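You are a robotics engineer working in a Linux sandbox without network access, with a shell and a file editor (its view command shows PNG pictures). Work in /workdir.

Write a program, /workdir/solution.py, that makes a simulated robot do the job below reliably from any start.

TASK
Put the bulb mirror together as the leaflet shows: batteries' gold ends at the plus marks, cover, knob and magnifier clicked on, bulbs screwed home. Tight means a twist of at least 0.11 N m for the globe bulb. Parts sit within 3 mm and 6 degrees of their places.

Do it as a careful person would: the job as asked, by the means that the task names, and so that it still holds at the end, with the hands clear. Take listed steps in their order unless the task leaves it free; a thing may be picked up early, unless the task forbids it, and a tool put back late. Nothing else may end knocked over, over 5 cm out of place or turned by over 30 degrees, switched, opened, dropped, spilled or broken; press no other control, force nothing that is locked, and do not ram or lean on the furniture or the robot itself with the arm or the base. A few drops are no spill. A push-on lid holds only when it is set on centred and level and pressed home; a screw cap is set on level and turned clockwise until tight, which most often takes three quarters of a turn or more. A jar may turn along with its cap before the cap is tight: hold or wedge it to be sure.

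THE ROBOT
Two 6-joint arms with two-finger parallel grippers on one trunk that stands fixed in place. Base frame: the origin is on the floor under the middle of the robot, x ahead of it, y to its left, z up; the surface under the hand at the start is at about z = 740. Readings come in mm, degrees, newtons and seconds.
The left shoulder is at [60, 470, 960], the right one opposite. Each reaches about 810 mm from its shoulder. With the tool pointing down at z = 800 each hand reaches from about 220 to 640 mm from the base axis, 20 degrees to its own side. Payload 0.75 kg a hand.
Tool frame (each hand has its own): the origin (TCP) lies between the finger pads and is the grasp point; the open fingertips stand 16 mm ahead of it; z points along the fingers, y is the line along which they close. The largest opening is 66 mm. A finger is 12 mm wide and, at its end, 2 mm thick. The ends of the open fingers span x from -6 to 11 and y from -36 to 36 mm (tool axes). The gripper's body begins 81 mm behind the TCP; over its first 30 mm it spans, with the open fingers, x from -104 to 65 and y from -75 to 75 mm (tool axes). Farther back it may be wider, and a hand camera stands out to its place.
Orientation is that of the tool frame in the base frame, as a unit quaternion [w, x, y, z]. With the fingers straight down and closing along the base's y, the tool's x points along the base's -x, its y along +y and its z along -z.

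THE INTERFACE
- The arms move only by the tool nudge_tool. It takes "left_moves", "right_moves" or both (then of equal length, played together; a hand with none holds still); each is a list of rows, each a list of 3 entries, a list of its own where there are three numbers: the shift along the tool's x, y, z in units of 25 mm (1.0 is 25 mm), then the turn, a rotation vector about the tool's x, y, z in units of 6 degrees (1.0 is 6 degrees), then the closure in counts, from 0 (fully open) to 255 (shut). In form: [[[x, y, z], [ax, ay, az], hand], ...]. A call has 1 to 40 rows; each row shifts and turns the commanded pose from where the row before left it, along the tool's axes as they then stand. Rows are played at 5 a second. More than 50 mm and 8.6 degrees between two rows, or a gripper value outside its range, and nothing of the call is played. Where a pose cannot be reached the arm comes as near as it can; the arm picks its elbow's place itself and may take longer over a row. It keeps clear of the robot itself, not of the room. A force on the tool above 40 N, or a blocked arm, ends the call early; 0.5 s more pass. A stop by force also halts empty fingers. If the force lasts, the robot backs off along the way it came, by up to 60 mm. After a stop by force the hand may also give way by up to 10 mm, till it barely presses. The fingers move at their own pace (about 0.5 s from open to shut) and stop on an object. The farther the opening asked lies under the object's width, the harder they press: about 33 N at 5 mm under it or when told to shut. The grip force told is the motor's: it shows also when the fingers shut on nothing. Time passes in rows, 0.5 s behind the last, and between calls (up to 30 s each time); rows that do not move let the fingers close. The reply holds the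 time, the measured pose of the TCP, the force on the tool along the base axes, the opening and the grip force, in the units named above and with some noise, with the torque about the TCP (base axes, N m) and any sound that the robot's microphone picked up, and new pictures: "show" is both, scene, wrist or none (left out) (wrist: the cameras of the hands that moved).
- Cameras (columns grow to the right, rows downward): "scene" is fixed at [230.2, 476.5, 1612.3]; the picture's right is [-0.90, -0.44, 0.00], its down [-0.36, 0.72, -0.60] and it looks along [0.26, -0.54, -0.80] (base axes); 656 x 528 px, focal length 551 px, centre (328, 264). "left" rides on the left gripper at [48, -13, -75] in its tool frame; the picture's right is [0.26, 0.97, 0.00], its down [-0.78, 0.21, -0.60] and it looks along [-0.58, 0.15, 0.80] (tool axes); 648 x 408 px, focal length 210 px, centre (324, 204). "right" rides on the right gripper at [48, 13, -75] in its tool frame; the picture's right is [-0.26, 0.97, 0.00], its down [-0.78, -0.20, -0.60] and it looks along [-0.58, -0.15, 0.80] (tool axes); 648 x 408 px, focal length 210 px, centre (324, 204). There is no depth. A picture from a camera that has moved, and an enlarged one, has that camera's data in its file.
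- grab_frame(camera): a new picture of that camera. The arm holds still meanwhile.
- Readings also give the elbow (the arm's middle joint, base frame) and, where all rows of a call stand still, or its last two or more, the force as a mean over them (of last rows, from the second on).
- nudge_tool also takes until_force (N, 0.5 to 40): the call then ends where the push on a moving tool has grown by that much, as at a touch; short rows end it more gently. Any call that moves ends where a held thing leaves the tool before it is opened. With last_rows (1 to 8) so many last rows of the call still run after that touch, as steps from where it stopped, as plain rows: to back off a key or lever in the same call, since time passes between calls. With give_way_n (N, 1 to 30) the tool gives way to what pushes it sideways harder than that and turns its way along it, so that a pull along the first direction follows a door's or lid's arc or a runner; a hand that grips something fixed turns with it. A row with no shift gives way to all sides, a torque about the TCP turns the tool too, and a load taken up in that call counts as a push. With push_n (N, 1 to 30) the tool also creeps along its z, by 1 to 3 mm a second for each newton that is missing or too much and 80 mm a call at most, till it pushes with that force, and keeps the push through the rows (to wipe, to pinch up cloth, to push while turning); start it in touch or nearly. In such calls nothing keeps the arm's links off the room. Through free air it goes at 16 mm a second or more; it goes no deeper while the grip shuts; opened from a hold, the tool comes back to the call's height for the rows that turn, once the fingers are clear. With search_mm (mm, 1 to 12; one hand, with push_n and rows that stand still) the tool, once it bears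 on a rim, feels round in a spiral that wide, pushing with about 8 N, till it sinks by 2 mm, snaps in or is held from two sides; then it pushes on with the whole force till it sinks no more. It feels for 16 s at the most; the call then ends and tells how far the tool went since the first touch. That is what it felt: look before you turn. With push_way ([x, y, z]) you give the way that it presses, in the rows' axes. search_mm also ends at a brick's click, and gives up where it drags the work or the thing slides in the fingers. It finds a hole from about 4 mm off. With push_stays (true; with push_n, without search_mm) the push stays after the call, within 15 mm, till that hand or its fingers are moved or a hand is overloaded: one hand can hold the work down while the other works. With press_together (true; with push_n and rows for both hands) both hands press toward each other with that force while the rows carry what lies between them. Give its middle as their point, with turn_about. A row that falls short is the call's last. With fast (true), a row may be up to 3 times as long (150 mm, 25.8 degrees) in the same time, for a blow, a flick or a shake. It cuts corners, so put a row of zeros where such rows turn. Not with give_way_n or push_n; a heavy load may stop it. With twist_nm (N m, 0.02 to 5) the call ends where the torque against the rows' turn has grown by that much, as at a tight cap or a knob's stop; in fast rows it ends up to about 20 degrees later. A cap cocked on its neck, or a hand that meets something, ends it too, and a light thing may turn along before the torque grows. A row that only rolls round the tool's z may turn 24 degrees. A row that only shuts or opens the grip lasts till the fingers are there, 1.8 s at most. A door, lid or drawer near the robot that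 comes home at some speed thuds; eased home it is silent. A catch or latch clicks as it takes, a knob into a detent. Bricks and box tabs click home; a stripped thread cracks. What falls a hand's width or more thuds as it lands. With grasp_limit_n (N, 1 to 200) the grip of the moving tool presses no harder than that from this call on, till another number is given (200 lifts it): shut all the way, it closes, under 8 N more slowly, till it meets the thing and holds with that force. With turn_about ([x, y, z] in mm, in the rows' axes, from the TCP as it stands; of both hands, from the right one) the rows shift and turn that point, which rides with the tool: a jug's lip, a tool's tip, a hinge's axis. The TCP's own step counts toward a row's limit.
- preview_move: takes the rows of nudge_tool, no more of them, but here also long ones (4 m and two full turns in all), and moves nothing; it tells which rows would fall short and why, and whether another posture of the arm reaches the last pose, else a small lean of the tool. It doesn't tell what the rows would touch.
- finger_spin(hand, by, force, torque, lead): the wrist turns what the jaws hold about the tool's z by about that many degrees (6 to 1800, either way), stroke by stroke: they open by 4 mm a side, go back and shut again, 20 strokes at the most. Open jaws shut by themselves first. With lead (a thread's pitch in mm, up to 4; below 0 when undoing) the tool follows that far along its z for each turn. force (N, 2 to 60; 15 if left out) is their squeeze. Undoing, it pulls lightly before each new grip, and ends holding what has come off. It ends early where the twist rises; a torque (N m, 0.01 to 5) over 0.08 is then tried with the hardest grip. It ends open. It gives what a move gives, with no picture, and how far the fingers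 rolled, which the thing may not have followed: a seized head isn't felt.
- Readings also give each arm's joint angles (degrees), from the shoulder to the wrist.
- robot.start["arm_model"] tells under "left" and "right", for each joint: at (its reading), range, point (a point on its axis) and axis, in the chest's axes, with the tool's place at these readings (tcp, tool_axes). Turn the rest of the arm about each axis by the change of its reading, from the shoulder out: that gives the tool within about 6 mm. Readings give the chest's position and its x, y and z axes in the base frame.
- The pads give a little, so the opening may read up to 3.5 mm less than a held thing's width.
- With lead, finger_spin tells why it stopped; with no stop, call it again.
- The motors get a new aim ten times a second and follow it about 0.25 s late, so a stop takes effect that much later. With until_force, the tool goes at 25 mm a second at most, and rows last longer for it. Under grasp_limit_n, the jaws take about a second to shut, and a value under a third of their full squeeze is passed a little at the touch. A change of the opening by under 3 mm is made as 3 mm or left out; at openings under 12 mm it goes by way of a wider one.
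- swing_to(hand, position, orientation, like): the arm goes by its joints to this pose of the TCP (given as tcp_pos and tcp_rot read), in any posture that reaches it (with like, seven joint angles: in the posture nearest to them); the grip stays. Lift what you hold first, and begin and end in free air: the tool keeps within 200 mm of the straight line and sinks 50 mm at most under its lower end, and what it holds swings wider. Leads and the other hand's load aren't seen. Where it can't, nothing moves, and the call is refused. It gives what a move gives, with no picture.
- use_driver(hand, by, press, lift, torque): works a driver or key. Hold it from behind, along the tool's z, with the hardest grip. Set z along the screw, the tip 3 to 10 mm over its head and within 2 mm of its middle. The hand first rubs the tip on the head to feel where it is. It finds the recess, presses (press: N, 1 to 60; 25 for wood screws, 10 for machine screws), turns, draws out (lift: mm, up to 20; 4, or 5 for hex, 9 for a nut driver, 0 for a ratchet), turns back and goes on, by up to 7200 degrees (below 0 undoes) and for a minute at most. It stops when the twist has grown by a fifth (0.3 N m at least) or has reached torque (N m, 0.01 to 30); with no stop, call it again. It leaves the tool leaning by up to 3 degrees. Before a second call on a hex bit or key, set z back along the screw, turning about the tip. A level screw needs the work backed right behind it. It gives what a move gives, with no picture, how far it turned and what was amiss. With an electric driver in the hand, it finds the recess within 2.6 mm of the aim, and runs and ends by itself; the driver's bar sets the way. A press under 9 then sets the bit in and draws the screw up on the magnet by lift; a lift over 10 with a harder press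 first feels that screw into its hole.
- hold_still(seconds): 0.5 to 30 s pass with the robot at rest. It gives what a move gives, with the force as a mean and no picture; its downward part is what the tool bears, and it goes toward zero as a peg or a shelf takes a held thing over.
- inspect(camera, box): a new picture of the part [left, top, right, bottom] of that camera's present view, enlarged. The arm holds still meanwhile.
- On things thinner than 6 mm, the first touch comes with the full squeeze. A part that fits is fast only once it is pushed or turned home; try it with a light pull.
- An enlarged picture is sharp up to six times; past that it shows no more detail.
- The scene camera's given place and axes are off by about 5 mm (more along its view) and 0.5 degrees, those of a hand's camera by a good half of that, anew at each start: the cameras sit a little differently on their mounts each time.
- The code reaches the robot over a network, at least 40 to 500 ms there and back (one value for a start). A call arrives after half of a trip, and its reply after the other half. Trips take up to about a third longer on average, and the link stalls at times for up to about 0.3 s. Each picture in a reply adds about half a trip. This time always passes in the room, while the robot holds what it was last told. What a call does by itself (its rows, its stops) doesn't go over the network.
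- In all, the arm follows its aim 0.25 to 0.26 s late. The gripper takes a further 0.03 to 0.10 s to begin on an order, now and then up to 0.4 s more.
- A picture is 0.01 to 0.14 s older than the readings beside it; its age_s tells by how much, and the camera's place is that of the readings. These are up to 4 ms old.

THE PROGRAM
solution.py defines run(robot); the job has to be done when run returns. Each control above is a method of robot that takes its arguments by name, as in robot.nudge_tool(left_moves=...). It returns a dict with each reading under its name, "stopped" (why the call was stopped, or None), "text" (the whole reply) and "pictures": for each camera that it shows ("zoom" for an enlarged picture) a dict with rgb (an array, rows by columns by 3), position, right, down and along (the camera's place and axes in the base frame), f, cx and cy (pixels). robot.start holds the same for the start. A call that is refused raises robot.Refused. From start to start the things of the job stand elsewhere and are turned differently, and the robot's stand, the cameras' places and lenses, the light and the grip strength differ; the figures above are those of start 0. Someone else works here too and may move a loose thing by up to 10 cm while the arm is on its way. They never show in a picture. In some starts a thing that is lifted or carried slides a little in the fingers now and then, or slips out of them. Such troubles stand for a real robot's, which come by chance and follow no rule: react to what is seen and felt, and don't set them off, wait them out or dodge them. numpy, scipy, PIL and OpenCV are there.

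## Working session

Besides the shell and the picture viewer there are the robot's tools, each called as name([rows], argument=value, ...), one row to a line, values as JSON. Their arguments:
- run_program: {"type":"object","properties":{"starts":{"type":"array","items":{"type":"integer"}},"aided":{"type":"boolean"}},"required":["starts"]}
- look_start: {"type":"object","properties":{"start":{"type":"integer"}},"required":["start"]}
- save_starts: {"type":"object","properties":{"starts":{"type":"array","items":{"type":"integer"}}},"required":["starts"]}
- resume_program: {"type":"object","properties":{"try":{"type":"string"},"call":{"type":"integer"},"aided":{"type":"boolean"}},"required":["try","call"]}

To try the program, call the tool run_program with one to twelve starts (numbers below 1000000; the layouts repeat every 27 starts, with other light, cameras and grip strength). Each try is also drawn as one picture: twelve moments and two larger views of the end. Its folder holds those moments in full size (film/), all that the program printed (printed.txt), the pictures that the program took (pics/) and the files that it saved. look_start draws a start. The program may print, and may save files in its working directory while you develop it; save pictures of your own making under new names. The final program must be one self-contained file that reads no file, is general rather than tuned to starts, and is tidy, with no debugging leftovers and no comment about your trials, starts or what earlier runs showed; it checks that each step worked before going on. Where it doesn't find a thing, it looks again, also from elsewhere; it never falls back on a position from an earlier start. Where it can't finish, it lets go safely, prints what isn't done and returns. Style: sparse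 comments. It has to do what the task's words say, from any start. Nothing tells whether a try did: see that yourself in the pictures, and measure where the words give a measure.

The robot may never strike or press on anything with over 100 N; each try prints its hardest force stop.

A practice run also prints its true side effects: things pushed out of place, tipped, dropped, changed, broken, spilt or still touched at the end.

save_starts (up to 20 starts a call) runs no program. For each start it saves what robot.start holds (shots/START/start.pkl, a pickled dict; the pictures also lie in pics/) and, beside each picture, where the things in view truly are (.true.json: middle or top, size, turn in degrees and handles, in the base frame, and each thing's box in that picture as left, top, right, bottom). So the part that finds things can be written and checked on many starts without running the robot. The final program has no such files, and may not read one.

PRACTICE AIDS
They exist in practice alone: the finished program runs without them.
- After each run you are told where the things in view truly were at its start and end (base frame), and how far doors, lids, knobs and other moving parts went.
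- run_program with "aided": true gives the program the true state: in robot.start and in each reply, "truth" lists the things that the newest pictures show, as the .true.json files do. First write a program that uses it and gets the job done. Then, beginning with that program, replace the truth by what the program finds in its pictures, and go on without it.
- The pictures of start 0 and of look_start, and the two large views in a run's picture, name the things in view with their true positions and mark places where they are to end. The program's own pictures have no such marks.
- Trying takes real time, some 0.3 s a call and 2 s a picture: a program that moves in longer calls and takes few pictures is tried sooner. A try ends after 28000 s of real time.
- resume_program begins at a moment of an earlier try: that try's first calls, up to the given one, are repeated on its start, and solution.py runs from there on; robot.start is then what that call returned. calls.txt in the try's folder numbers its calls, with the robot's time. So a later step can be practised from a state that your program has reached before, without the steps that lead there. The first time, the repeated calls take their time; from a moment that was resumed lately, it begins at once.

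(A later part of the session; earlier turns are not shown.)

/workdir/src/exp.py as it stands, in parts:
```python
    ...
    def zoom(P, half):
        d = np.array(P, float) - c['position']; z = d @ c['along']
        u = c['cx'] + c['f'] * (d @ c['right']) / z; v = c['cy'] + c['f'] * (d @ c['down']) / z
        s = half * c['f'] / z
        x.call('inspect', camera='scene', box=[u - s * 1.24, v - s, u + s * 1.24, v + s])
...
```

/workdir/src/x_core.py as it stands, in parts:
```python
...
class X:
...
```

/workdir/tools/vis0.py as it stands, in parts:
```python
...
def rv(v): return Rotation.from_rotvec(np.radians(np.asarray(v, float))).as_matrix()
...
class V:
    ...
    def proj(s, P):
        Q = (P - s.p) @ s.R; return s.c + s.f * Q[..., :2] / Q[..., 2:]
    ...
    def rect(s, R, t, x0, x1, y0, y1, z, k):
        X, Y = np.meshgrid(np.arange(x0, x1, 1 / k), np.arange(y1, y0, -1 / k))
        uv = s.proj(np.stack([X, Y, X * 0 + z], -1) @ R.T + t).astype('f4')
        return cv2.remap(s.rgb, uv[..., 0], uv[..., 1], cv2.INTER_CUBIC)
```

View /tmp/a.png

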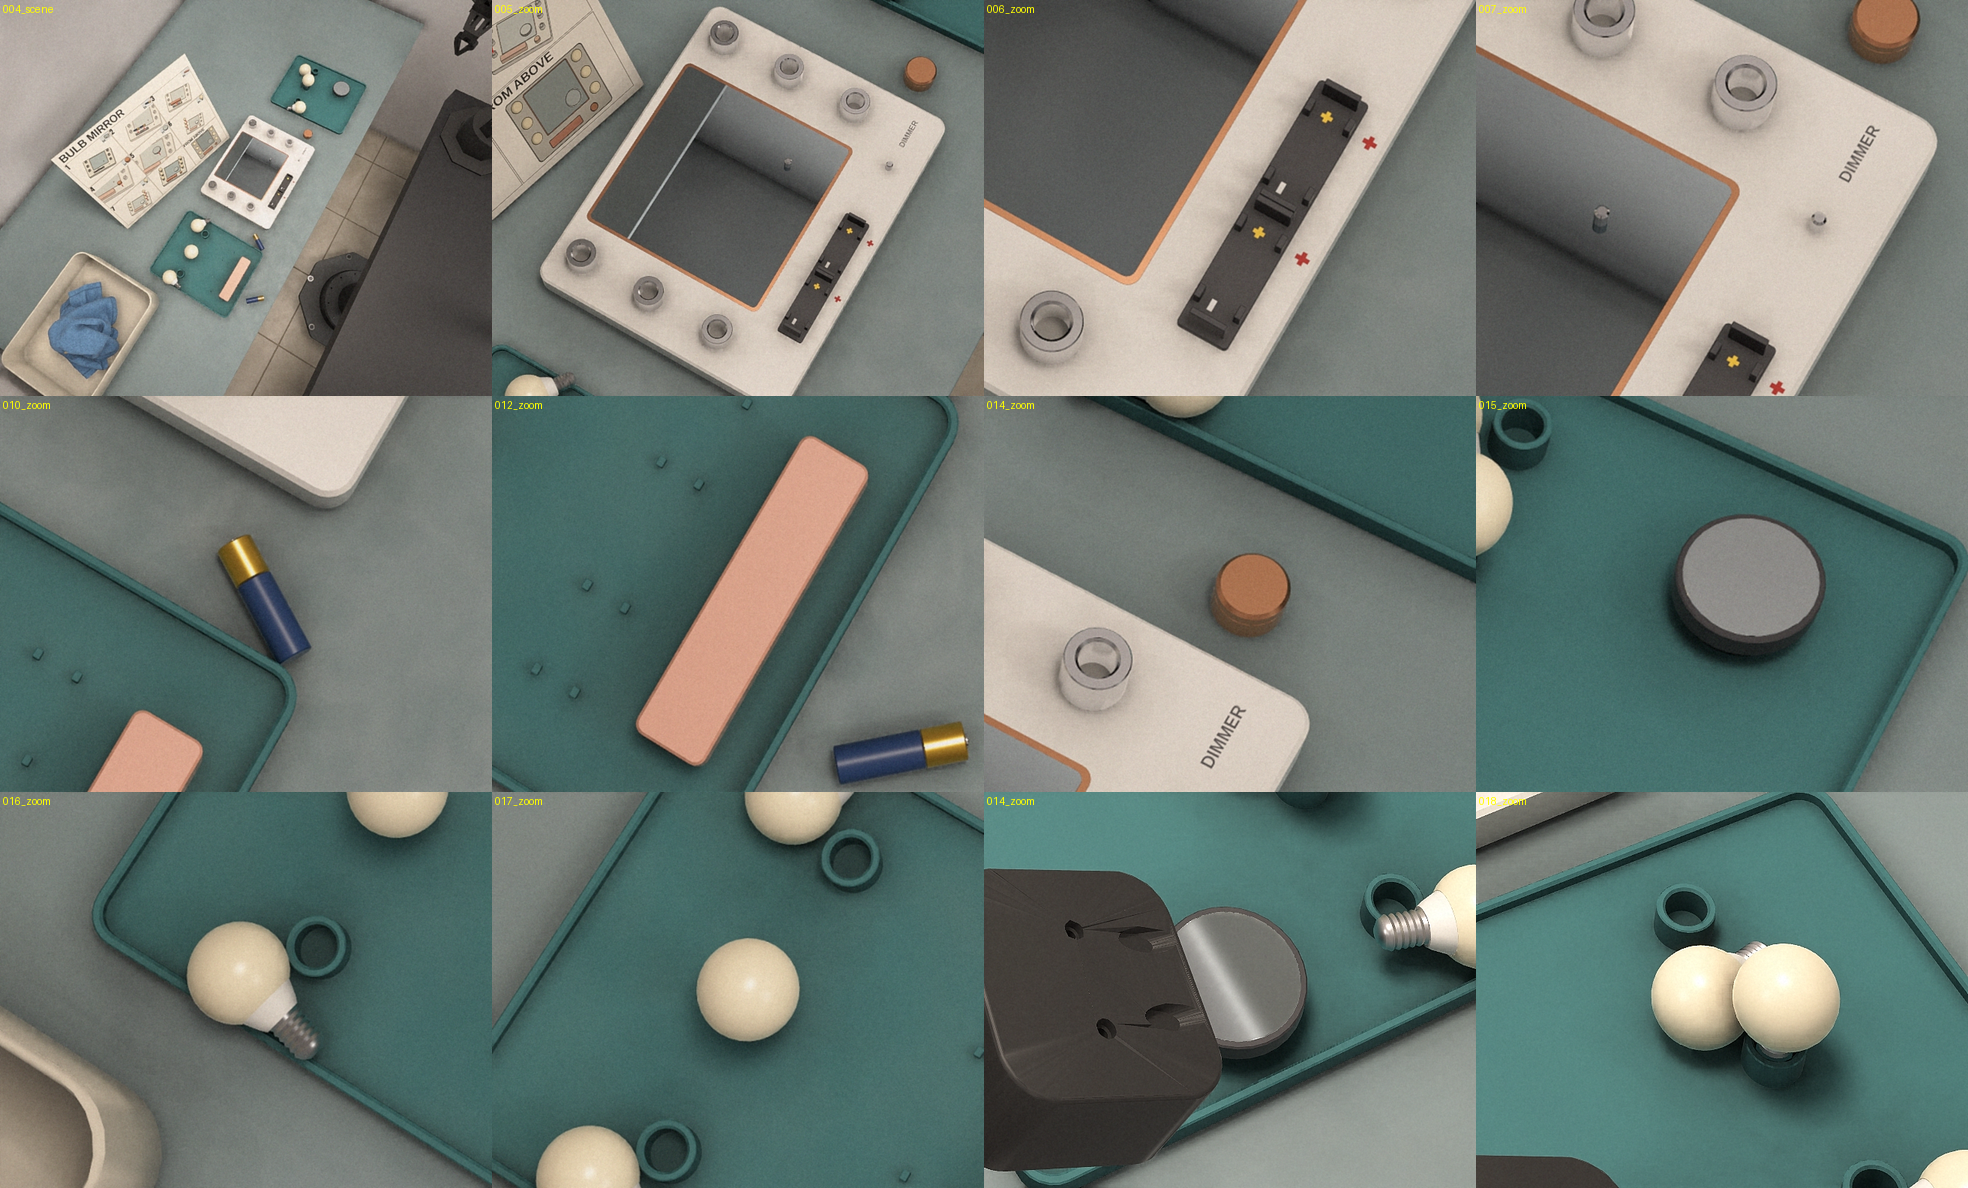

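```bash
cd /workdir; cat > tools/ba.py <<'EOF'
import sys,glob,pickle; sys.path.insert(0,'tools')
from vis0 import *
from scipy.optimize import least_squares
def rrect(x0,x1,y0,y1,r,z,n=24,m=0):
    P=[];N=[]
    t=(np.arange(n)+.5)/n
    for a,b,nn in [((x0+r,y0),(x1-r,y0),(0,-1)),((x1,y0+r),(x1,y1-r),(1,0)),((x1-r,y1),(x0+r,y1),(0,1)),((x0,y1-r),(x0,y0+r),(-1,0))]:
        for u in t: P.append([a[0]+(b[0]-a[0])*u,a[1]+(b[1]-a[1])*u,z]); N.append([*nn,0])
    for k,(cx,cy) in enumerate([(x1-r,y1-r),(x0+r,y1-r),(x0+r,y0+r),(x1-r,y0+r)]):
        for u in (np.arange(m)+.5)/max(m,1):
            a=(k+u)*np.pi/2; P.append([cx+r*np.cos(a),cy+r*np.sin(a),z]); N.append([np.cos(a),np.sin(a),0])
    return np.array(P),np.array(N,float)
def circ(x,y,r,z,n=24):
    a=np.arange(n)*2*np.pi/n; N=np.stack([np.cos(a),np.sin(a),0*a],1); return N*r+[x,y,z],N
par=dict(fx=85.5,fy0=-57.5,fy1=109.5,fr=6,ix=82,iy0=-54,iy1=106,iz=0.5,ch=1.5,br=14,H=25,sx=118,sy0=-39.5,sy1=25,sy2=90,sr=12.5,sh=18,hx0=-91,hx1=31,hy0=-103,hy1=-80,hh=2.5)
names=list(par)
def model(q,cam):
    p=dict(zip(names,q)); out=[]
    P,N=rrect(-p['fx'],p['fx'],p['fy0'],p['fy1'],p['fr'],0,30,2); out.append((P,N,0))
    P,N=rrect(-p['ix'],p['ix'],p['iy0'],p['iy1'],3,p['iz'],30); out.append((P,N,1))
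    P,N=rrect(-150,150,-118,118,p['br'],-p['ch'],30,4); side=((cam-P)*N).sum(1)>0; P[side,2]=-p['H']; out.append((P,N,2))
    for sx in (-1,1):
        for k in range(3):
            P,N=circ(sx*p['sx'],p['sy%d'%k],p['sr'],p['sh']); out.append((P,N,3))
    P,N=rrect(p['hx0'],p['hx1'],p['hy0'],p['hy1'],3,0,14); side=((cam-P)*N).sum(1)>0; P[~side,2]=p['hh']; out.append((P,N,4))
    return np.vstack([o[0] for o in out]),np.vstack([o[1] for o in out]),np.concatenate([[o[2]]*len(o[0]) for o in out])
W=np.array([[-.3,.3,.8],[-1,0,1.],[-.6,-.2,-.2],[.33,.33,.33],[.33,.33,.33]]); W[1]*=-1
def search(v,P,N,kind,L):
    uv=v.proj(P); T=np.cross(v.up,N); t=v.proj(P+T*.1)-uv; t/=np.linalg.norm(t,axis=1)[:,None]; n=np.stack([t[:,1],-t[:,0]],1)
    n*=np.sign(((v.proj(P+N*.1)-uv)*n).sum(1))[:,None]
    s=np.arange(-L-1,L+1.01,.5); g=0
    for o in (-1.5,0,1.5):
        m=(uv[:,None]+n[:,None]*s[:,None]+t[:,None]*o).astype('f4'); g=g+cv2.remap(v.img,m[...,0],m[...,1],1,borderMode=cv2.BORDER_REPLICATE)/3
    f=(g*W[kind][:,None]).sum(2); d=f[:,2:]-f[:,:-2]; k=np.clip(d.argmax(1),1,d.shape[1]-2); i=np.arange(len(k))
    a,b,c=d[i,k-1],d[i,k],d[i,k+1]; off=s[1:-1][k]+.5*np.clip(.5*(a-c)/(a-2*b+c-1e-9),-1,1)
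    h,w=v.img.shape[:2]
    ok=(b>8)&(uv[:,0]>4)&(uv[:,0]<w-4)&(uv[:,1]>4)&(uv[:,1]<h-4)&((P-v.p)@v.R[:,2]>30)
    ok&=(g.max(2).min(1)>70)|(kind==4)|(kind==3)|((kind==1)&(v.f>300))
    return uv+n*off[:,None],n,ok
sets=[([f'runs/009_start10/pics/00{i}_zoom.png' for i in range(5,10)],(575,-100,-90)),
 (sorted(glob.glob('runs/009_start22/pics/*zoom.png'))[:5],(477,-133,-88)),
 ([f'runs/004_start7/pics/0{i}_zoom.png' for i in ('08','09','10')],(525,-100,-112))]
sets+=[([f'runs/006_start0/pics/{n}.png'],(525,-100,-90)) for n in ['001_right','059_right','064_right','065_right','067_right']]
views=[[V(f) for f in s[0]] for s in sets]
for vs in views:
    for v in vs: v.img=cv2.GaussianBlur(v.rgb.astype('f4'),(0,0),.7)
def pose(i,x): return rv(x[:3])@rv([0,0,sets[i][1][2]]),np.array([*sets[i][1][:2],766])+x[3:]
q=np.array(list(par.values()),float); X=np.zeros((len(sets),6))
def corr(i,x,q,Lmm,kinds):
    R,t=pose(i,x); C=[]
    for v in views[i]:
        P,N,k=model(q,R.T@(v.p-t)); v.up=R[:,2]
        L=max(2.5,round(Lmm*v.f/np.linalg.norm(v.p-t)))
        e,n,ok=search(v,P@R.T+t,N@R.T,k,L); ok&=np.isin(k,kinds)
        side=((R.T@(v.p-t)-P)*N).sum(1)>0
        ok&=~((k==3)&side)
        C.append((e,n,ok))
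    return C
def res(i,x,q,C):
    R,t=pose(i,x); r=[]
    for v,(e,n,ok) in zip(views[i],C):
        P,N,k=model(q,R.T@(v.p-t)); r.append(((v.proj(P@R.T+t)-e)*n).sum(1)[ok])
    return np.concatenate(r)
for i in range(len(sets)):
    for L in (14,10,6,4,2,1):
        C=corr(i,X[i],q,L,[0,2] if L>3 else [0,1,2,4])
        X[i]=least_squares(lambda x:np.r_[res(i,x,q,C),x*.1],X[i],loss='cauchy',f_scale=max(1,L/3)).x
for L in (2,1.5,1):
    Cs=[corr(i,X[i],q,L,range(5)) for i in range(len(sets))]
    f=lambda z:np.concatenate([res(i,z[len(q)+6*i:][:6],z[:len(q)],Cs[i]) for i in range(len(sets))])
    s=least_squares(f,np.r_[q,X.ravel()],loss='cauchy',f_scale=.5,max_nfev=12); q=s.x[:len(q)]; X=s.x[len(q):].reshape(-1,6)
    print(np.median(abs(s.fun)),{n:round(float(a),2) for n,a in zip(names,q)})
print(X)
pickle.dump([(sets[i][0],pose(i,X[i])) for i in range(len(sets))],open('/tmp/poses.pkl','wb'))
ims=[]
for i in (0,2,3,4,5,7):
    v=views[i][0]; R,t=pose(i,X[i]); P,N,k=model(q,R.T@(v.p-t)); im=v.rgb.copy()
    for u in v.proj(P@R.T+t):
        if abs(u).max()<2000: cv2.circle(im,tuple((u*16).astype(int)),14,(255,0,255),-1,16,4)
    ims.append(im[:408,:648])
cv2.imwrite('/tmp/a.png',np.vstack([np.hstack(ims[:3]),np.hstack(ims[3:])])[...,::-1])
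EOF
time python3 tools/ba.py
```

```text
0.22651776672076318 {'fx': 85.73, 'fy0': -57.82, 'fy1': 108.8, 'fr': 6.15, 'ix': 82.73, 'iy0': -54.69, 'iy1': 105.85, 'iz': 0.15, 'ch': 2.32, 'br': 13.94, 'H': 24.89, 'sx': 117.7, 'sy0': -38.88, 'sy1': 25.48, 'sy2': 89.81, 'sr': 12.25, 'sh': 17.5, 'hx0': -90.85, 'hx1': 30.45, 'hy0': -101.89, 'hy1': -79.25, 'hh': 3.24}
0.1587637432567727 {'fx': 86.11, 'fy0': -58.89, 'fy1': 109.09, 'fr': 6.31, 'ix': 83.09, 'iy0': -55.83, 'iy1': 106.09, 'iz': 0.19, 'ch': 1.65, 'br': 12.4, 'H': 23.03, 'sx': 118.14, 'sy0': -39.86, 'sy1': 25.08, 'sy2': 90.04, 'sr': 12.49, 'sh': 17.32, 'hx0': -90.27, 'hx1': 30.1, 'hy0': -103.31, 'hy1': -80.78, 'hh': 4.94}
0.1427190791976763 {'fx': 86.12, 'fy0': -58.95, 'fy1': 109.13, 'fr': 6.27, 'ix': 83.1, 'iy0': -55.9, 'iy1': 106.12, 'iz': 0.22, 'ch': 1.59, 'br': 12.25, 'H': 21.77, 'sx': 118.15, 'sy0': -39.92, 'sy1': 25.06, 'sy2': 90.08, 'sr': 12.52, 'sh': 17.31, 'hx0': -90.22, 'hx1': 30.07, 'hy0': -103.4, 'hy1': -81.02, 'hh': 6.16}
[[  0.09   0.27  -0.    -6.92  -1.45   3.69]
 [  0.07  -0.31   0.39  -5.29  -1.47   7.98]
 [  0.92  -0.26   0.03  15.77  17.78 -14.23]
 [  1.16   3.81  -2.57   1.74  -4.28  -5.98]
 [  0.73   3.04  -1.79  -5.43  -5.31  -4.38]
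 [  1.14   2.58  -3.05   0.28 -10.52  -2.23]
 [  1.36   2.65  -3.04   3.16  -3.37   0.81]
 [  1.3    2.5   -2.88   4.29  -3.68  -0.51]]
real	0m28.795s
user	0m31.469s
sys	0m0.176s
```

View /tmp/a.png

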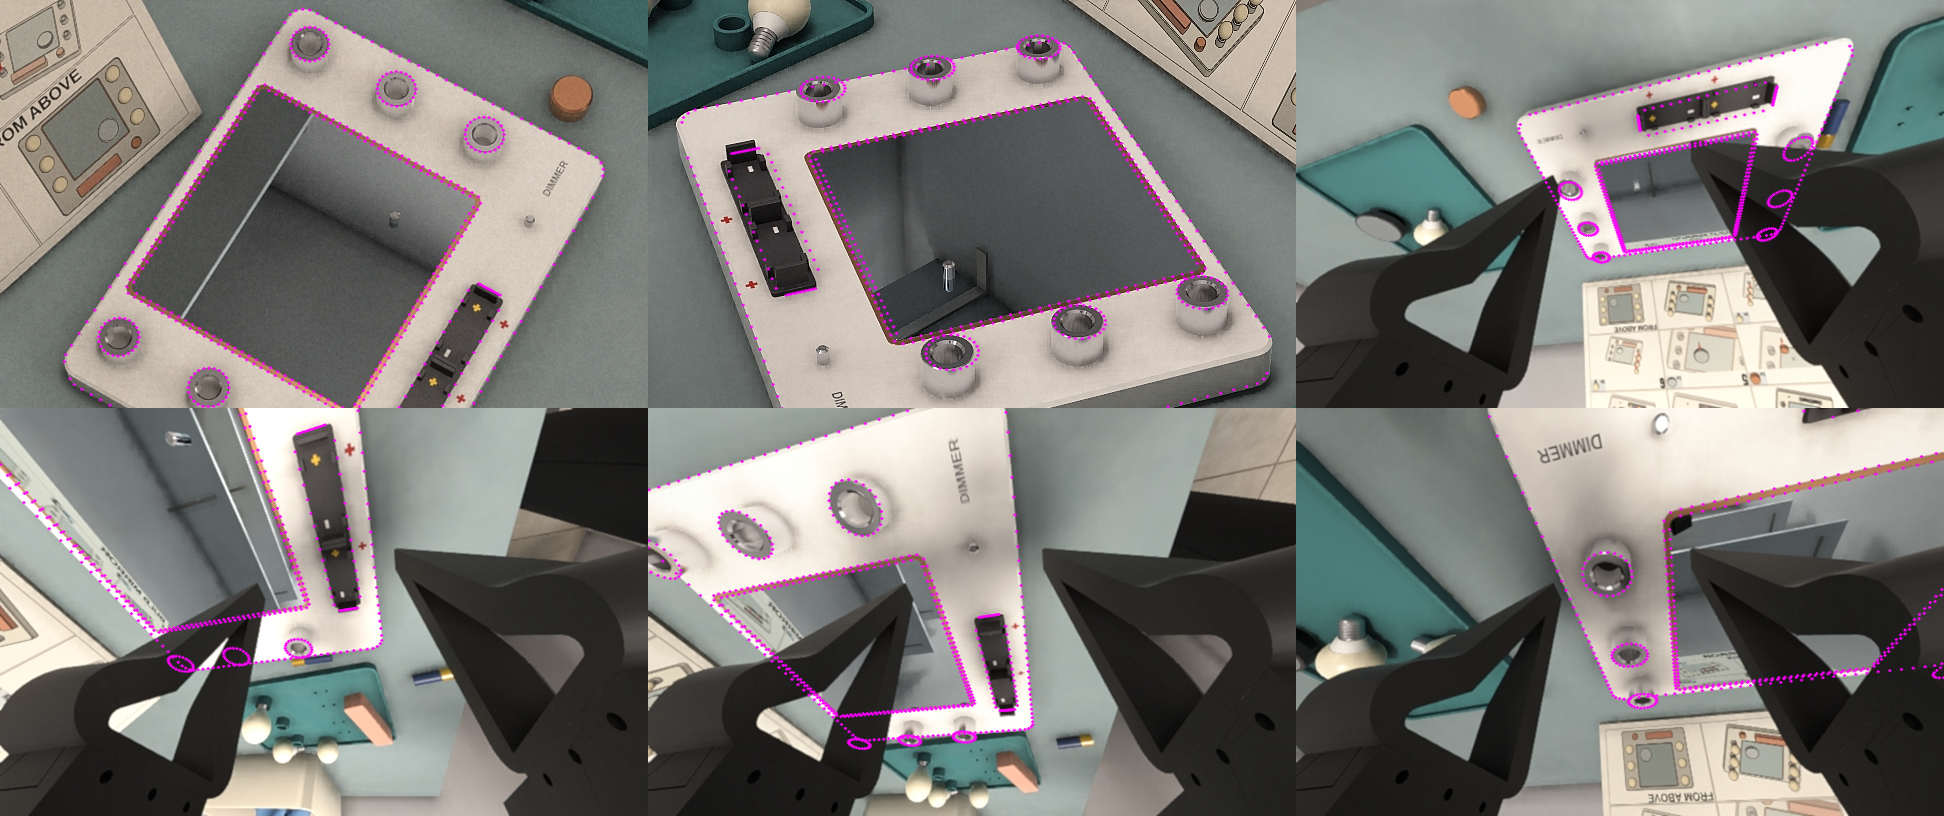

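```bash
cd /workdir; cat > /tmp/g.py <<'EOF'
import sys,pickle; sys.path.insert(0,'tools')
from vis0 import *
P=pickle.load(open('/tmp/poses.pkl','rb'))
def grid(im,x0,y1,k,st=10):
    im=im.copy()
    for x in range(int(np.ceil(x0/st))*st,int(x0+im.shape[1]/k),st):
        im[::6,int(round((x-x0)*k))]=(0,255,255); cv2.putText(im,str(x),(int((x-x0)*k)+2,10),0,.35,(0,0,255))
    for y in range(int(np.floor(y1/st))*st,int(y1-im.shape[0]/k),-st):
        im[min(im.shape[0]-1,int(round((y1-y)*k))),::6]=(0,255,255); cv2.putText(im,str(y),(2,int((y1-y)*k)-2),0,.35,(0,0,255))
    return im
rows=[]
for i,j,k2 in [(0,1,2),(1,1,2),(4,0,None)]:
    fs,(R,t)=P[i]; v=V(fs[j]); print(i,R.T@(v.p-t))
    a=grid(v.rect(R,t,-100,40,-118,-68,0,8),-100,-68,8)
    v=V(fs[k2]) if k2 else V(P[5][0][0])
    if not k2: R,t=P[5][1]; print(R.T@(v.p-t))
    b=grid(v.rect(R,t,65,105,-118,-68,0,8),65,-68,8); c=grid(v.rect(R,t,30,70,-45,5,0,8),30,5,8)
    rows.append(np.hstack([a,b,c]))
im=np.vstack(rows); im=(255*(im/255)**.7).astype('u1')
cv2.imwrite('/tmp/a.png',im[...,::-1])
EOF
python3 /tmp/g.py
```

```text
0 [-373.58 -177.67 1008.2 ]
1 [ 629.72 -264.65  718.66]
4 [  16.14 -104.05  152.86]
[ 123.8  -102.79  128.53]
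```

View /tmp/a.png

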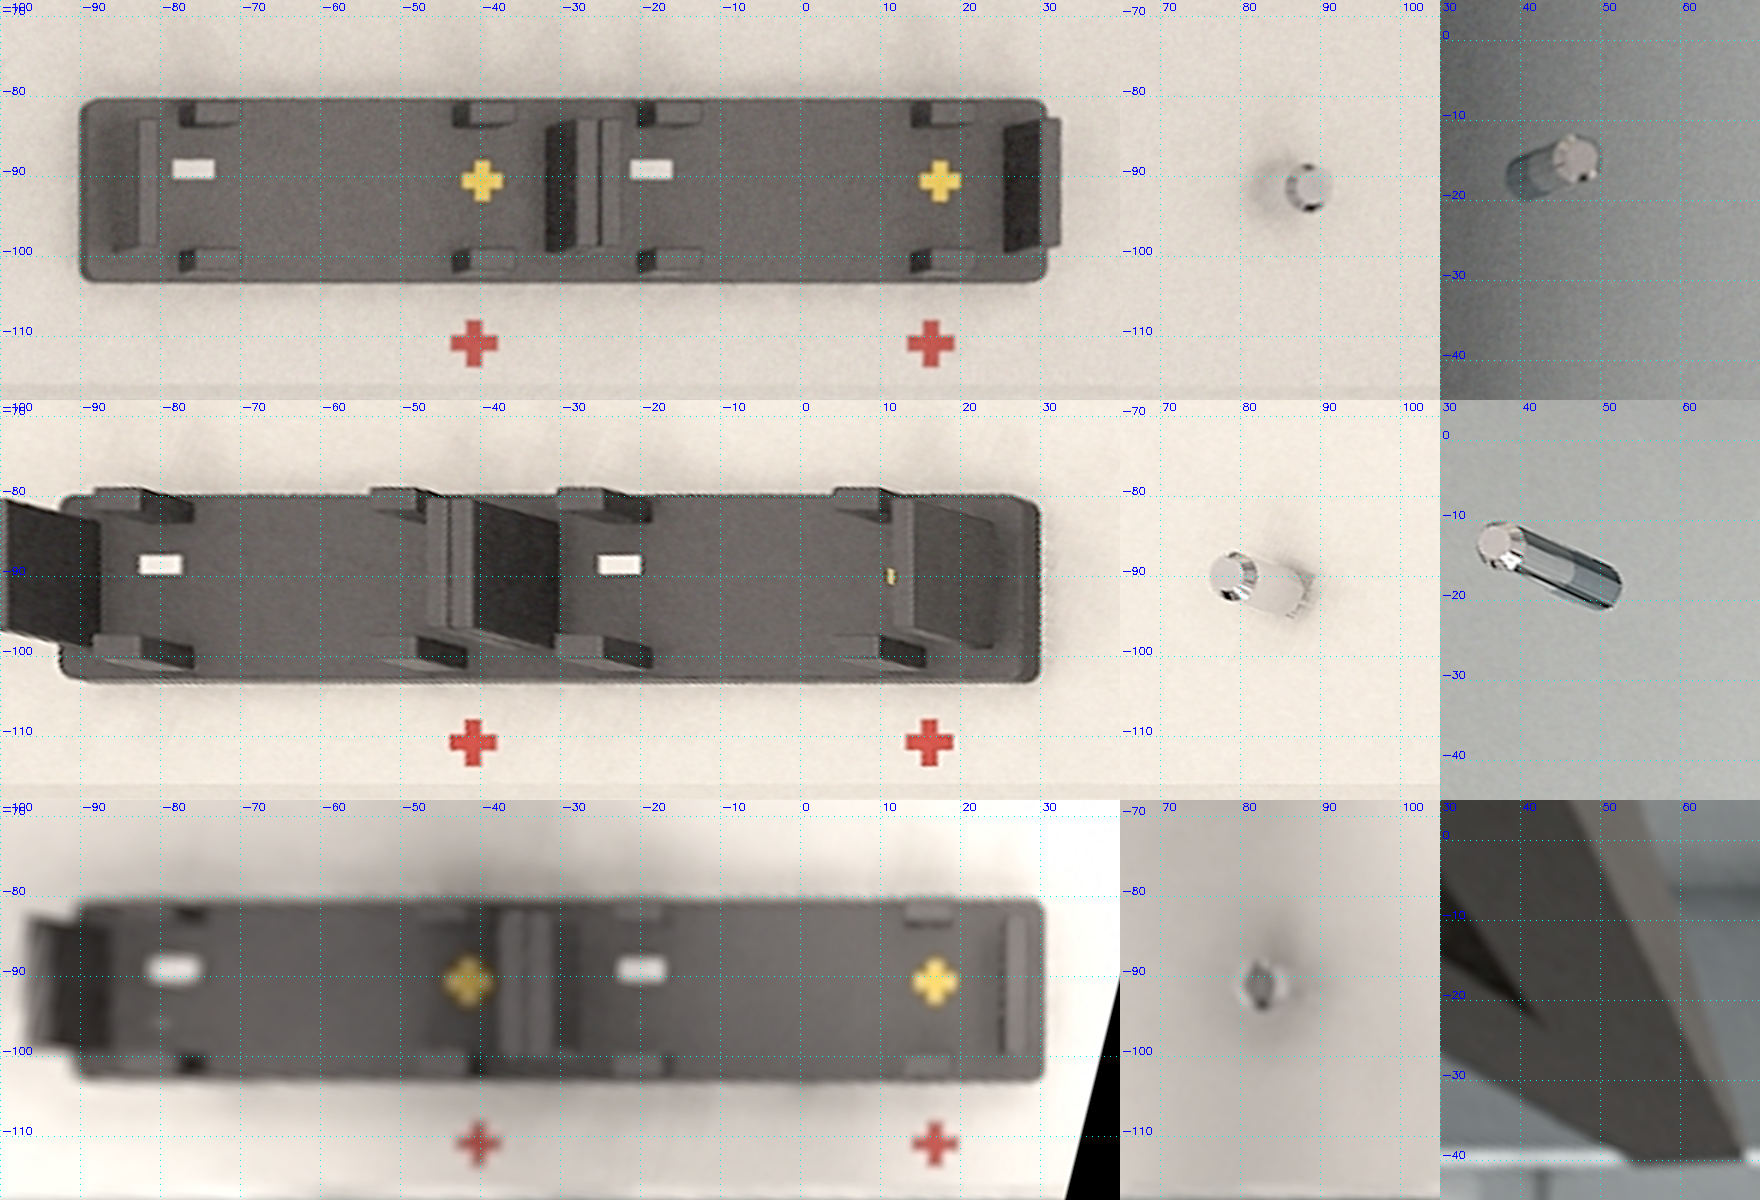

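```bash
cd /workdir
cat > /tmp/g.py <<'EOF'
import pickle,numpy as np,sys
from scipy.spatial.transform import Rotation
np.set_printoptions(precision=2,suppress=True,linewidth=200)
def rv(v): return Rotation.from_rotvec(np.radians(np.asarray(v, float))).as_matrix()
def q2R(q): return Rotation.from_quat([q[1], q[2], q[3], q[0]]).as_matrix()
st=pickle.load(open('shots/0/start.pkl','rb'))
for i in range(5):
  s=pickle.load(open(f'shots/{i}/start.pkl','rb'))
  m=s['arm_model']['right']; P=np.array(m['point']); print(np.linalg.norm(P[3]-P[1]),np.linalg.norm(P[5]-P[3]),np.linalg.norm(m['tcp']-P[5]))
S=np.array([60,-470,960.]); L1,L2,L3=305.94,300,199.8
def ik(p,R):
    w=p-L3*R[:,2]-S; az=np.arctan2(w[1],w[0]); r=np.hypot(*w[:2]); d=np.linalg.norm(w)
    el=np.arccos((L1**2+L2**2-d*d)/2/L1/L2); sh=np.arctan2(r,w[2])-np.arccos((L1**2+d*d-L2**2)/2/L1/d)
    F=rv([0,0,np.degrees(az)])@rv([0,np.degrees(sh+np.pi/2-el),0])
    M=F.T@R; z=M[:,2]
    j5=np.arctan2(z[1],-z[2]); j6=np.arccos(z[0])
    N=(rv([np.degrees(j5),0,0])@rv([0,np.degrees(j6)+90,0])).T@M
    return np.degrees([az,sh,el,j5,j6,np.arctan2(N[1,0],N[0,0])])
print(ik(np.array(st['right_tcp_pos']),q2R(st['right_tcp_rot'])),st['right_joint angles'])
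for run in ['006_start0']:
  p,R=np.array(st['right_tcp_pos']),q2R(st['right_tcp_rot']); last=ik(p,R); lastm=last
  for n,name,k,r in pickle.load(open(f'runs/{run}/rec.pkl','rb')):
    if name!='nudge_tool': continue
    for a,b,g in k['right_moves']: p=p+R@np.array(a)*25; R=R@rv(np.array(b)*6)
    qc=ik(p,R); qm=ik(np.array(r['right_tcp_pos']),q2R(r['right_tcp_rot']))
    if n<20 or n>32: print(n,'dcmd',qc-last,'dq',qm-lastm,'err',qm-qc)
    last,lastm=qc,qm
  print(qm,r['right_joint angles'])
EOF
python3 /tmp/g.py
```

```text
305.82047021087385 300.01459964475066 199.71534743228926
305.8582841774929 300.01508295417415 199.71154197992664
305.8541645948278 300.02476564443805 199.71852693228035
305.8818399316965 300.04962922823285 199.71264356569918
305.90965986709216 299.9958166374991 199.8182674331854
[ 51.72  27.1  115.46   0.08  89.01  51.72] [51.7, 15.9, 0.0, 75.8, 0.1, 89.1, 51.6]
1 dcmd [-10.09  12.96  -3.73  -0.08 -17.34 -10.09] dq [ -9.84  12.47  -4.06   0.22 -17.89  -9.82] err [ 0.25 -0.49 -0.33  0.3  -0.55  0.27]
2 dcmd [0. 0. 0. 0. 0. 0.] dq [-0.03  0.19 -0.19 -0.09 -0.3  -0.01] err [ 0.22 -0.3  -0.51  0.21 -0.85  0.26]
3 dcmd [0. 0. 0. 0. 0. 0.] dq [ 0.    0.01 -0.01  0.   -0.02 -0.  ] err [ 0.22 -0.3  -0.52  0.21 -0.87  0.26]
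4 dcmd [0. 0. 0. 0. 0. 0.] dq [-0.03  0.07  0.08  0.08  0.09 -0.06] err [ 0.19 -0.23 -0.45  0.29 -0.77  0.21]
5 dcmd [-0.08  0.14  0.24 -0.    0.1  -0.08] dq [-0.11 -0.03 -0.05  0.   -0.02  0.  ] err [ 0.15 -0.4  -0.74  0.29 -0.89  0.29]
6 dcmd [-0.08  0.14  0.24 -0.    0.1  -0.08] dq [-0.06  0.03  0.18 -0.01  0.31 -0.05] err [ 0.18 -0.51 -0.8   0.28 -0.68  0.32]
7 dcmd [-0.08  0.14  0.24 -0.    0.1  -0.08] dq [-0.06  0.16  0.39 -0.08  0.14 -0.03] err [ 0.19 -0.5  -0.66  0.2  -0.64  0.36]
8 dcmd [-0.08  0.14  0.25 -0.    0.1  -0.08] dq [-0.11  0.18  0.45  0.    0.27 -0.11] err [ 0.16 -0.46 -0.46  0.2  -0.47  0.33]
9 dcmd [-0.08  0.15  0.25 -0.    0.1  -0.08] dq [-0.05  0.1   0.31  0.    0.21 -0.04] err [ 0.2  -0.51 -0.4   0.2  -0.37  0.36]
10 dcmd [-0.08  0.15  0.25 -0.    0.1  -0.08] dq [-0.12  0.02  0.15  0.    0.13 -0.12] err [ 0.15 -0.63 -0.5   0.2  -0.34  0.32]
11 dcmd [-0.08  0.15  0.25 -0.    0.1  -0.08] dq [-0.23  0.19  0.42  0.08  0.32 -0.25] err [ 0.   -0.59 -0.33  0.28 -0.12  0.15]
12 dcmd [ 0.08 -0.15 -0.25  0.   -0.1   0.08] dq [ 0.01 -0.04 -0.07 -0.08 -0.12  0.03] err [-0.07 -0.49 -0.15  0.2  -0.14  0.1 ]
13 dcmd [ 0.08 -0.15 -0.25  0.   -0.1   0.08] dq [-0.03  0.06  0.09  0.08  0.11 -0.05] err [-0.18 -0.28  0.19  0.28  0.08 -0.03]
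14 dcmd [ 0.08 -0.15 -0.25  0.   -0.1   0.08] dq [ 0.1  -0.   -0.03 -0.   -0.02 -0.01] err [-0.16 -0.14  0.4   0.28  0.16 -0.13]
15 dcmd [ 0.08 -0.14 -0.25  0.   -0.1   0.08] dq [ 0.13  0.03 -0.19 -0.02  0.11  0.14] err [-0.1   0.04  0.46  0.26  0.36 -0.07]
16 dcmd [ 0.08 -0.14 -0.24  0.   -0.1   0.08] dq [ 0.01  0.   -0.28 -0.01 -0.12  0.02] err [-0.17  0.18  0.43  0.25  0.34 -0.13]
17 dcmd [ 0.08 -0.14 -0.24  0.   -0.1   0.08] dq [ 0.01  0.   -0.27 -0.01 -0.12  0.02] err [-0.23  0.33  0.4   0.24  0.33 -0.19]
18 dcmd [ 0.08 -0.14 -0.24  0.   -0.1   0.08] dq [ 0.05  0.01 -0.34 -0.01 -0.19  0.06] err [-0.26  0.49  0.31  0.23  0.24 -0.21]
19 dcmd [ 0.09  0.13  0.22 -0.    0.09  0.09] dq [ 0.08  0.02 -0.06  0.   -0.08  0.08] err [-0.26  0.39  0.03  0.23  0.06 -0.22]
33 dcmd [ 0.   -0.06  0.09 -0.    0.16  0.  ] dq [ 0.06 -0.06 -0.27 -0.09 -0.13  0.09] err [0.15 0.53 0.2  0.06 0.07 0.36]
34 dcmd [ 0.   -0.06  0.1  -0.    0.16  0.  ] dq [-0.04  0.05  0.07  0.08  0.1  -0.07] err [0.1  0.65 0.17 0.14 0.02 0.29]
35 dcmd [ 0.   -0.06  0.1  -0.    0.16 -0.  ] dq [-0.03 -0.02 -0.01 -0.    0.01 -0.03] err [ 0.08  0.69  0.07  0.14 -0.13  0.26]
36 dcmd [ 0.   -0.06  0.1  -0.    0.16  0.  ] dq [-0.07 -0.11 -0.16 -0.   -0.06 -0.07] err [ 0.01  0.65 -0.19  0.14 -0.35  0.19]
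37 dcmd [ 0.   -0.06  0.1  -0.    0.16  0.  ] dq [ 0.   -0.01  0.01 -0.    0.02  0.  ] err [ 0.01  0.7  -0.28  0.14 -0.49  0.19]
38 dcmd [ 0.   -0.06  0.1  -0.    0.16  0.  ] dq [-0.01 -0.03 -0.   -0.01  0.18 -0.01] err [-0.    0.74 -0.38  0.13 -0.46  0.19]
39 dcmd [ 0.   -0.06  0.1  -0.    0.16  0.  ] dq [-0.02 -0.01  0.06  0.07  0.32 -0.05] err [-0.03  0.79 -0.42  0.2  -0.3   0.14]
40 dcmd [ 0.   -0.06  0.1  -0.    0.16  0.  ] dq [-0.01 -0.06 -0.04 -0.    0.02 -0.01] err [-0.04  0.79 -0.56  0.2  -0.44  0.13]
41 dcmd [ 0.   -0.06  0.1  -0.    0.16  0.  ] dq [-0.01  0.08  0.15  0.07  0.32 -0.03] err [-0.05  0.92 -0.51  0.27 -0.29  0.1 ]
42 dcmd [ 0.    0.06 -0.1   0.   -0.16  0.  ] dq [ 0.03 -0.06 -0.01 -0.08 -0.04  0.06] err [-0.02  0.81 -0.43  0.19 -0.17  0.15]
43 dcmd [ 0.    0.06 -0.1   0.   -0.16  0.  ] dq [-0.01  0.03  0.09 -0.    0.06 -0.01] err [-0.02  0.78 -0.24  0.19  0.05  0.15]
44 dcmd [ 0.    0.06 -0.1   0.   -0.16  0.  ] dq [-0.04 -0.02  0.    0.09 -0.05 -0.07] err [-0.07  0.7  -0.14  0.28  0.16  0.08]
45 dcmd [ 0.    0.06 -0.1   0.   -0.16  0.  ] dq [ 0.03 -0.04 -0.03 -0.08 -0.07  0.06] err [-0.03  0.59 -0.07  0.2   0.24  0.13]
46 dcmd [ 0.    0.06 -0.1   0.   -0.16  0.  ] dq [-0.   -0.03 -0.03  0.02 -0.32 -0.01] err [-0.03  0.5  -0.01  0.22  0.08  0.13]
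47 dcmd [ 0.    0.06 -0.1   0.   -0.16  0.  ] dq [ 0.04  0.04  0.06 -0.08 -0.06  0.07] err [0.01 0.47 0.15 0.14 0.18 0.2 ]
48 dcmd [ 0.    0.06 -0.1   0.   -0.16  0.  ] dq [-0.02  0.01  0.04  0.01 -0.13 -0.03] err [-0.01  0.42  0.29  0.15  0.2   0.17]
49 dcmd [ 0.    0.06 -0.1   0.   -0.16  0.  ] dq [ 0.01 -0.   -0.04  0.   -0.04  0.01] err [-0.01  0.35  0.34  0.15  0.32  0.18]
50 dcmd [ 0.    0.06 -0.09  0.   -0.16 -0.  ] dq [ 0.05  0.03  0.03 -0.   -0.   -0.06] err [0.04 0.32 0.46 0.15 0.47 0.11]
51 dcmd [  5.21  18.03  20.51   0.     2.48 -84.79] dq [  4.86  17.18  20.    -0.04   2.37 -84.76] err [-0.31 -0.53 -0.06  0.12  0.36  0.14]
53 dcmd [0. 0. 0. 0. 0. 0.] dq [ 0.03  0.09  0.11  0.    0.02 -0.38] err [-0.28 -0.44  0.06  0.12  0.38 -0.23]
55 dcmd [ -9.61 -14.28 -28.65   0.   -14.37  -9.61] dq [ -9.16 -12.11 -28.06   0.09 -14.54  -9.31] err [0.17 1.73 0.65 0.2  0.21 0.07]
56 dcmd [-6.57  3.98  7.29 -0.    3.31 83.43] dq [-6.58  1.89  6.49  0.24  3.07 82.87] err [ 0.16 -0.36 -0.15  0.44 -0.02 -0.5 ]
57 dcmd [ 0.    3.2  -1.17  0.   -4.38  0.  ] dq [-0.07  3.11 -0.43  0.04 -3.95  0.22] err [ 0.09 -0.45  0.59  0.48  0.4  -0.27]Traceback (most recent call last):
  File "/tmp/g.py", line 28, in <module>
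    print(qm,r['right_joint angles'])
             ~^^^^^^^^^^^^^^^^^^^^^^
KeyError: 'right_joint angles'
```

```bash
cd /workdir; cat > src/a_geom.py <<'EOF'
"""Assembles the bulb mirror: batteries, cover, knob, magnifier, then the six bulbs."""
import math

import cv2
import numpy as np
from numpy.linalg import inv, norm
from scipy.spatial.transform import Rotation

EX, EY, EZ = np.eye(3)
TABLE = 740.0


# ---------------------------------------------------------------- geometry (mm, degrees)

def rot(vector):
    return Rotation.from_rotvec(np.radians(np.asarray(vector, float))).as_matrix()


def rotvec(matrix):
    return np.degrees(Rotation.from_matrix(matrix[:3, :3]).as_rotvec())


def pose(turn=np.eye(3), place=(0, 0, 0)):
    turn, place = np.asarray(turn, float), np.asarray(place, float)
    out = np.zeros(np.broadcast_shapes(turn.shape[:-2], place.shape[:-1]) + (4, 4))
    out[..., :3, :3], out[..., :3, 3], out[..., 3, 3] = turn, place, 1
    return out


def shift(*place):
    return pose(place=place[0] if len(place) == 1 else place)


def apply(frame, points):
    return np.asarray(points, float) @ frame[:3, :3].T + frame[:3, 3]


def unit(v):
    v = np.asarray(v, float)
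    return v / np.maximum(norm(v, axis=-1, keepdims=True), 1e-9)


def angle(a, b):
    return np.degrees(np.arccos(np.clip((unit(a) * unit(b)).sum(-1), -1, 1)))


def wrap(degrees):
    return (degrees + 180) % 360 - 180


def heading(v):
    return math.degrees(math.atan2(v[1], v[0]))


def swing(a, b):
    """The least rotation that takes direction a to direction b."""
    axis = np.cross(a, b)
    if norm(axis) < 1e-9:
        axis = np.cross(a, [0.6, 0.8, 0.01])
    return rot(unit(axis) * angle(a, b))


def about(axis, degrees):
    return rot(np.multiply.outer(degrees, axis))


def level(frame, z):
    return pose(about(EZ, heading(frame[:, 0])), [frame[0, 3], frame[1, 3], z])
EOF
cat > src/exp.py <<'EOF'
import pickle
L1, L2, L3 = 305.9, 300.0, 199.75
def joints(S, T):
    w = T[:3, 3] - L3 * T[:3, 2] - S; d = min(norm(w), L1 + L2 - .01)
    az = math.atan2(w[1], w[0]); el = math.acos((L1**2 + L2**2 - d*d) / 2 / L1 / L2)
    sh = math.atan2(math.hypot(*w[:2]), w[2]) - math.acos((L1**2 + d*d - L2**2) / 2 / L1 / d)
    az, sh, el = np.degrees([az, sh, el])
    M = (about(EZ, az) @ about(EY, sh + 90 - el)).T @ T[:3, :3]
    j5, j6 = np.degrees([math.atan2(M[1, 2], -M[2, 2]), math.acos(M[0, 2])])
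    N = (about(EX, j5) @ about(EY, j6 + 90)).T @ M
    return np.array([az, sh, el, j5, j6, heading(N[:, 0])])
def build(S, p, z, roll):
    T = pose(swing(EZ, z), p); return T @ pose(about(EZ, roll - joints(S, T)[5]))
def run(robot):
    rng = np.random.default_rng(1); rec = []
    m = [t for t in robot.start['truth'] if t['name'] == 'bulb mirror'][0]
    def meas(r, h):
        q = r[h + '_tcp_rot']; return pose(Rotation.from_quat([*q[1:], q[0]]).as_matrix(), r[h + '_tcp_pos'])
    SS = dict(left=np.array([60, 470, 960.]), right=np.array([60, -470, 960.]))
    cmd = {h: meas(robot.start, h) for h in SS}
    def go(h, T, show='none', grip=0):
        S = SS[h]; A = cmd[h]; ra, rb = joints(S, A)[5], joints(S, T)[5]
        n = int(max(2, norm(T[:3, 3] - A[:3, 3]) / 30, (abs(ra - rb) + angle(A[:3, 2], T[:3, 2]) + abs(joints(S, A)[0] - joints(S, T)[0])) / 7)) + 1
        rows = []; qs = [joints(S, A)]
        for u in np.arange(1, n + 1) / n:
            B = build(S, A[:3, 3] * (1 - u) + T[:3, 3] * u, unit(A[:3, 2] * (1 - u) + T[:3, 2] * u), ra + (rb - ra) * u)
            D = inv(cmd[h]) @ B; cmd[h] = B; qs.append(joints(S, B))
            rows.append([list(D[:3, 3] / 25), list(rotvec(D) / 6), grip])
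        rows += [[[0, 0, 0], [0, 0, 0], grip]] * 2
        while len(rows) > 40:
            robot.nudge_tool(**{h + '_moves': rows[:30]}); rows = rows[30:]
        r = robot.nudge_tool(**{h + '_moves': rows}, show=show)
        if r['stopped']: print(r['stopped'])
        rec.append(dict(h=h, qs=np.array(qs), q=joints(S, meas(r, h)), T=meas(r, h), pic=r['pictures'].get(h) if show != 'none' else None, width=r[h + '_width'], force=r[h + '_wrist_force']))
    park = dict(left=build(SS['left'], [280, 520, 980], -EZ, 0), right=build(SS['right'], [280, -520, 980], -EZ, 0))
    for h in SS: go(h, park[h])
    for h in SS:
        S = SS[h]; k = 0
        go(h, build(S, [400, 60 if h == 'left' else -150, 930], -EZ, 0), 'wrist')
        while k < 20:
            p = np.array([rng.uniform(340, 600), rng.uniform(-260, 130), rng.uniform(835, 900)])
            z = unit([rng.normal() * .35, rng.normal() * .35, -1])
            w = p - L3 * z - S
            if not 380 < norm(w) < 592 or angle(z, -EZ) > 38: continue
            T = build(S, p, z, rng.uniform(-165, 165)); q = joints(S, T)
            if q[4] > 115 or q[4] < 25: continue
            look = p + T[:3, :3] @ [-15, 0, 80]
            if norm(look[:2] - m['centre'][:2]) > 130: continue
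            go(h, T, 'wrist'); k += 1
            if k % 4 == 0:
                for d in ([0, 0, 15], [0, 0, -15]): go(h, shift(d) @ cmd[h], 'wrist' if k % 8 == 0 else 'none')
        go(h, shift(0, 0, 50) @ cmd[h]); go(h, park[h])
    pickle.dump((m, rec), open('cal.pkl', 'wb'))
EOF
cat src/a_geom.py src/exp.py > solution.py
```

```text
(no output)
```

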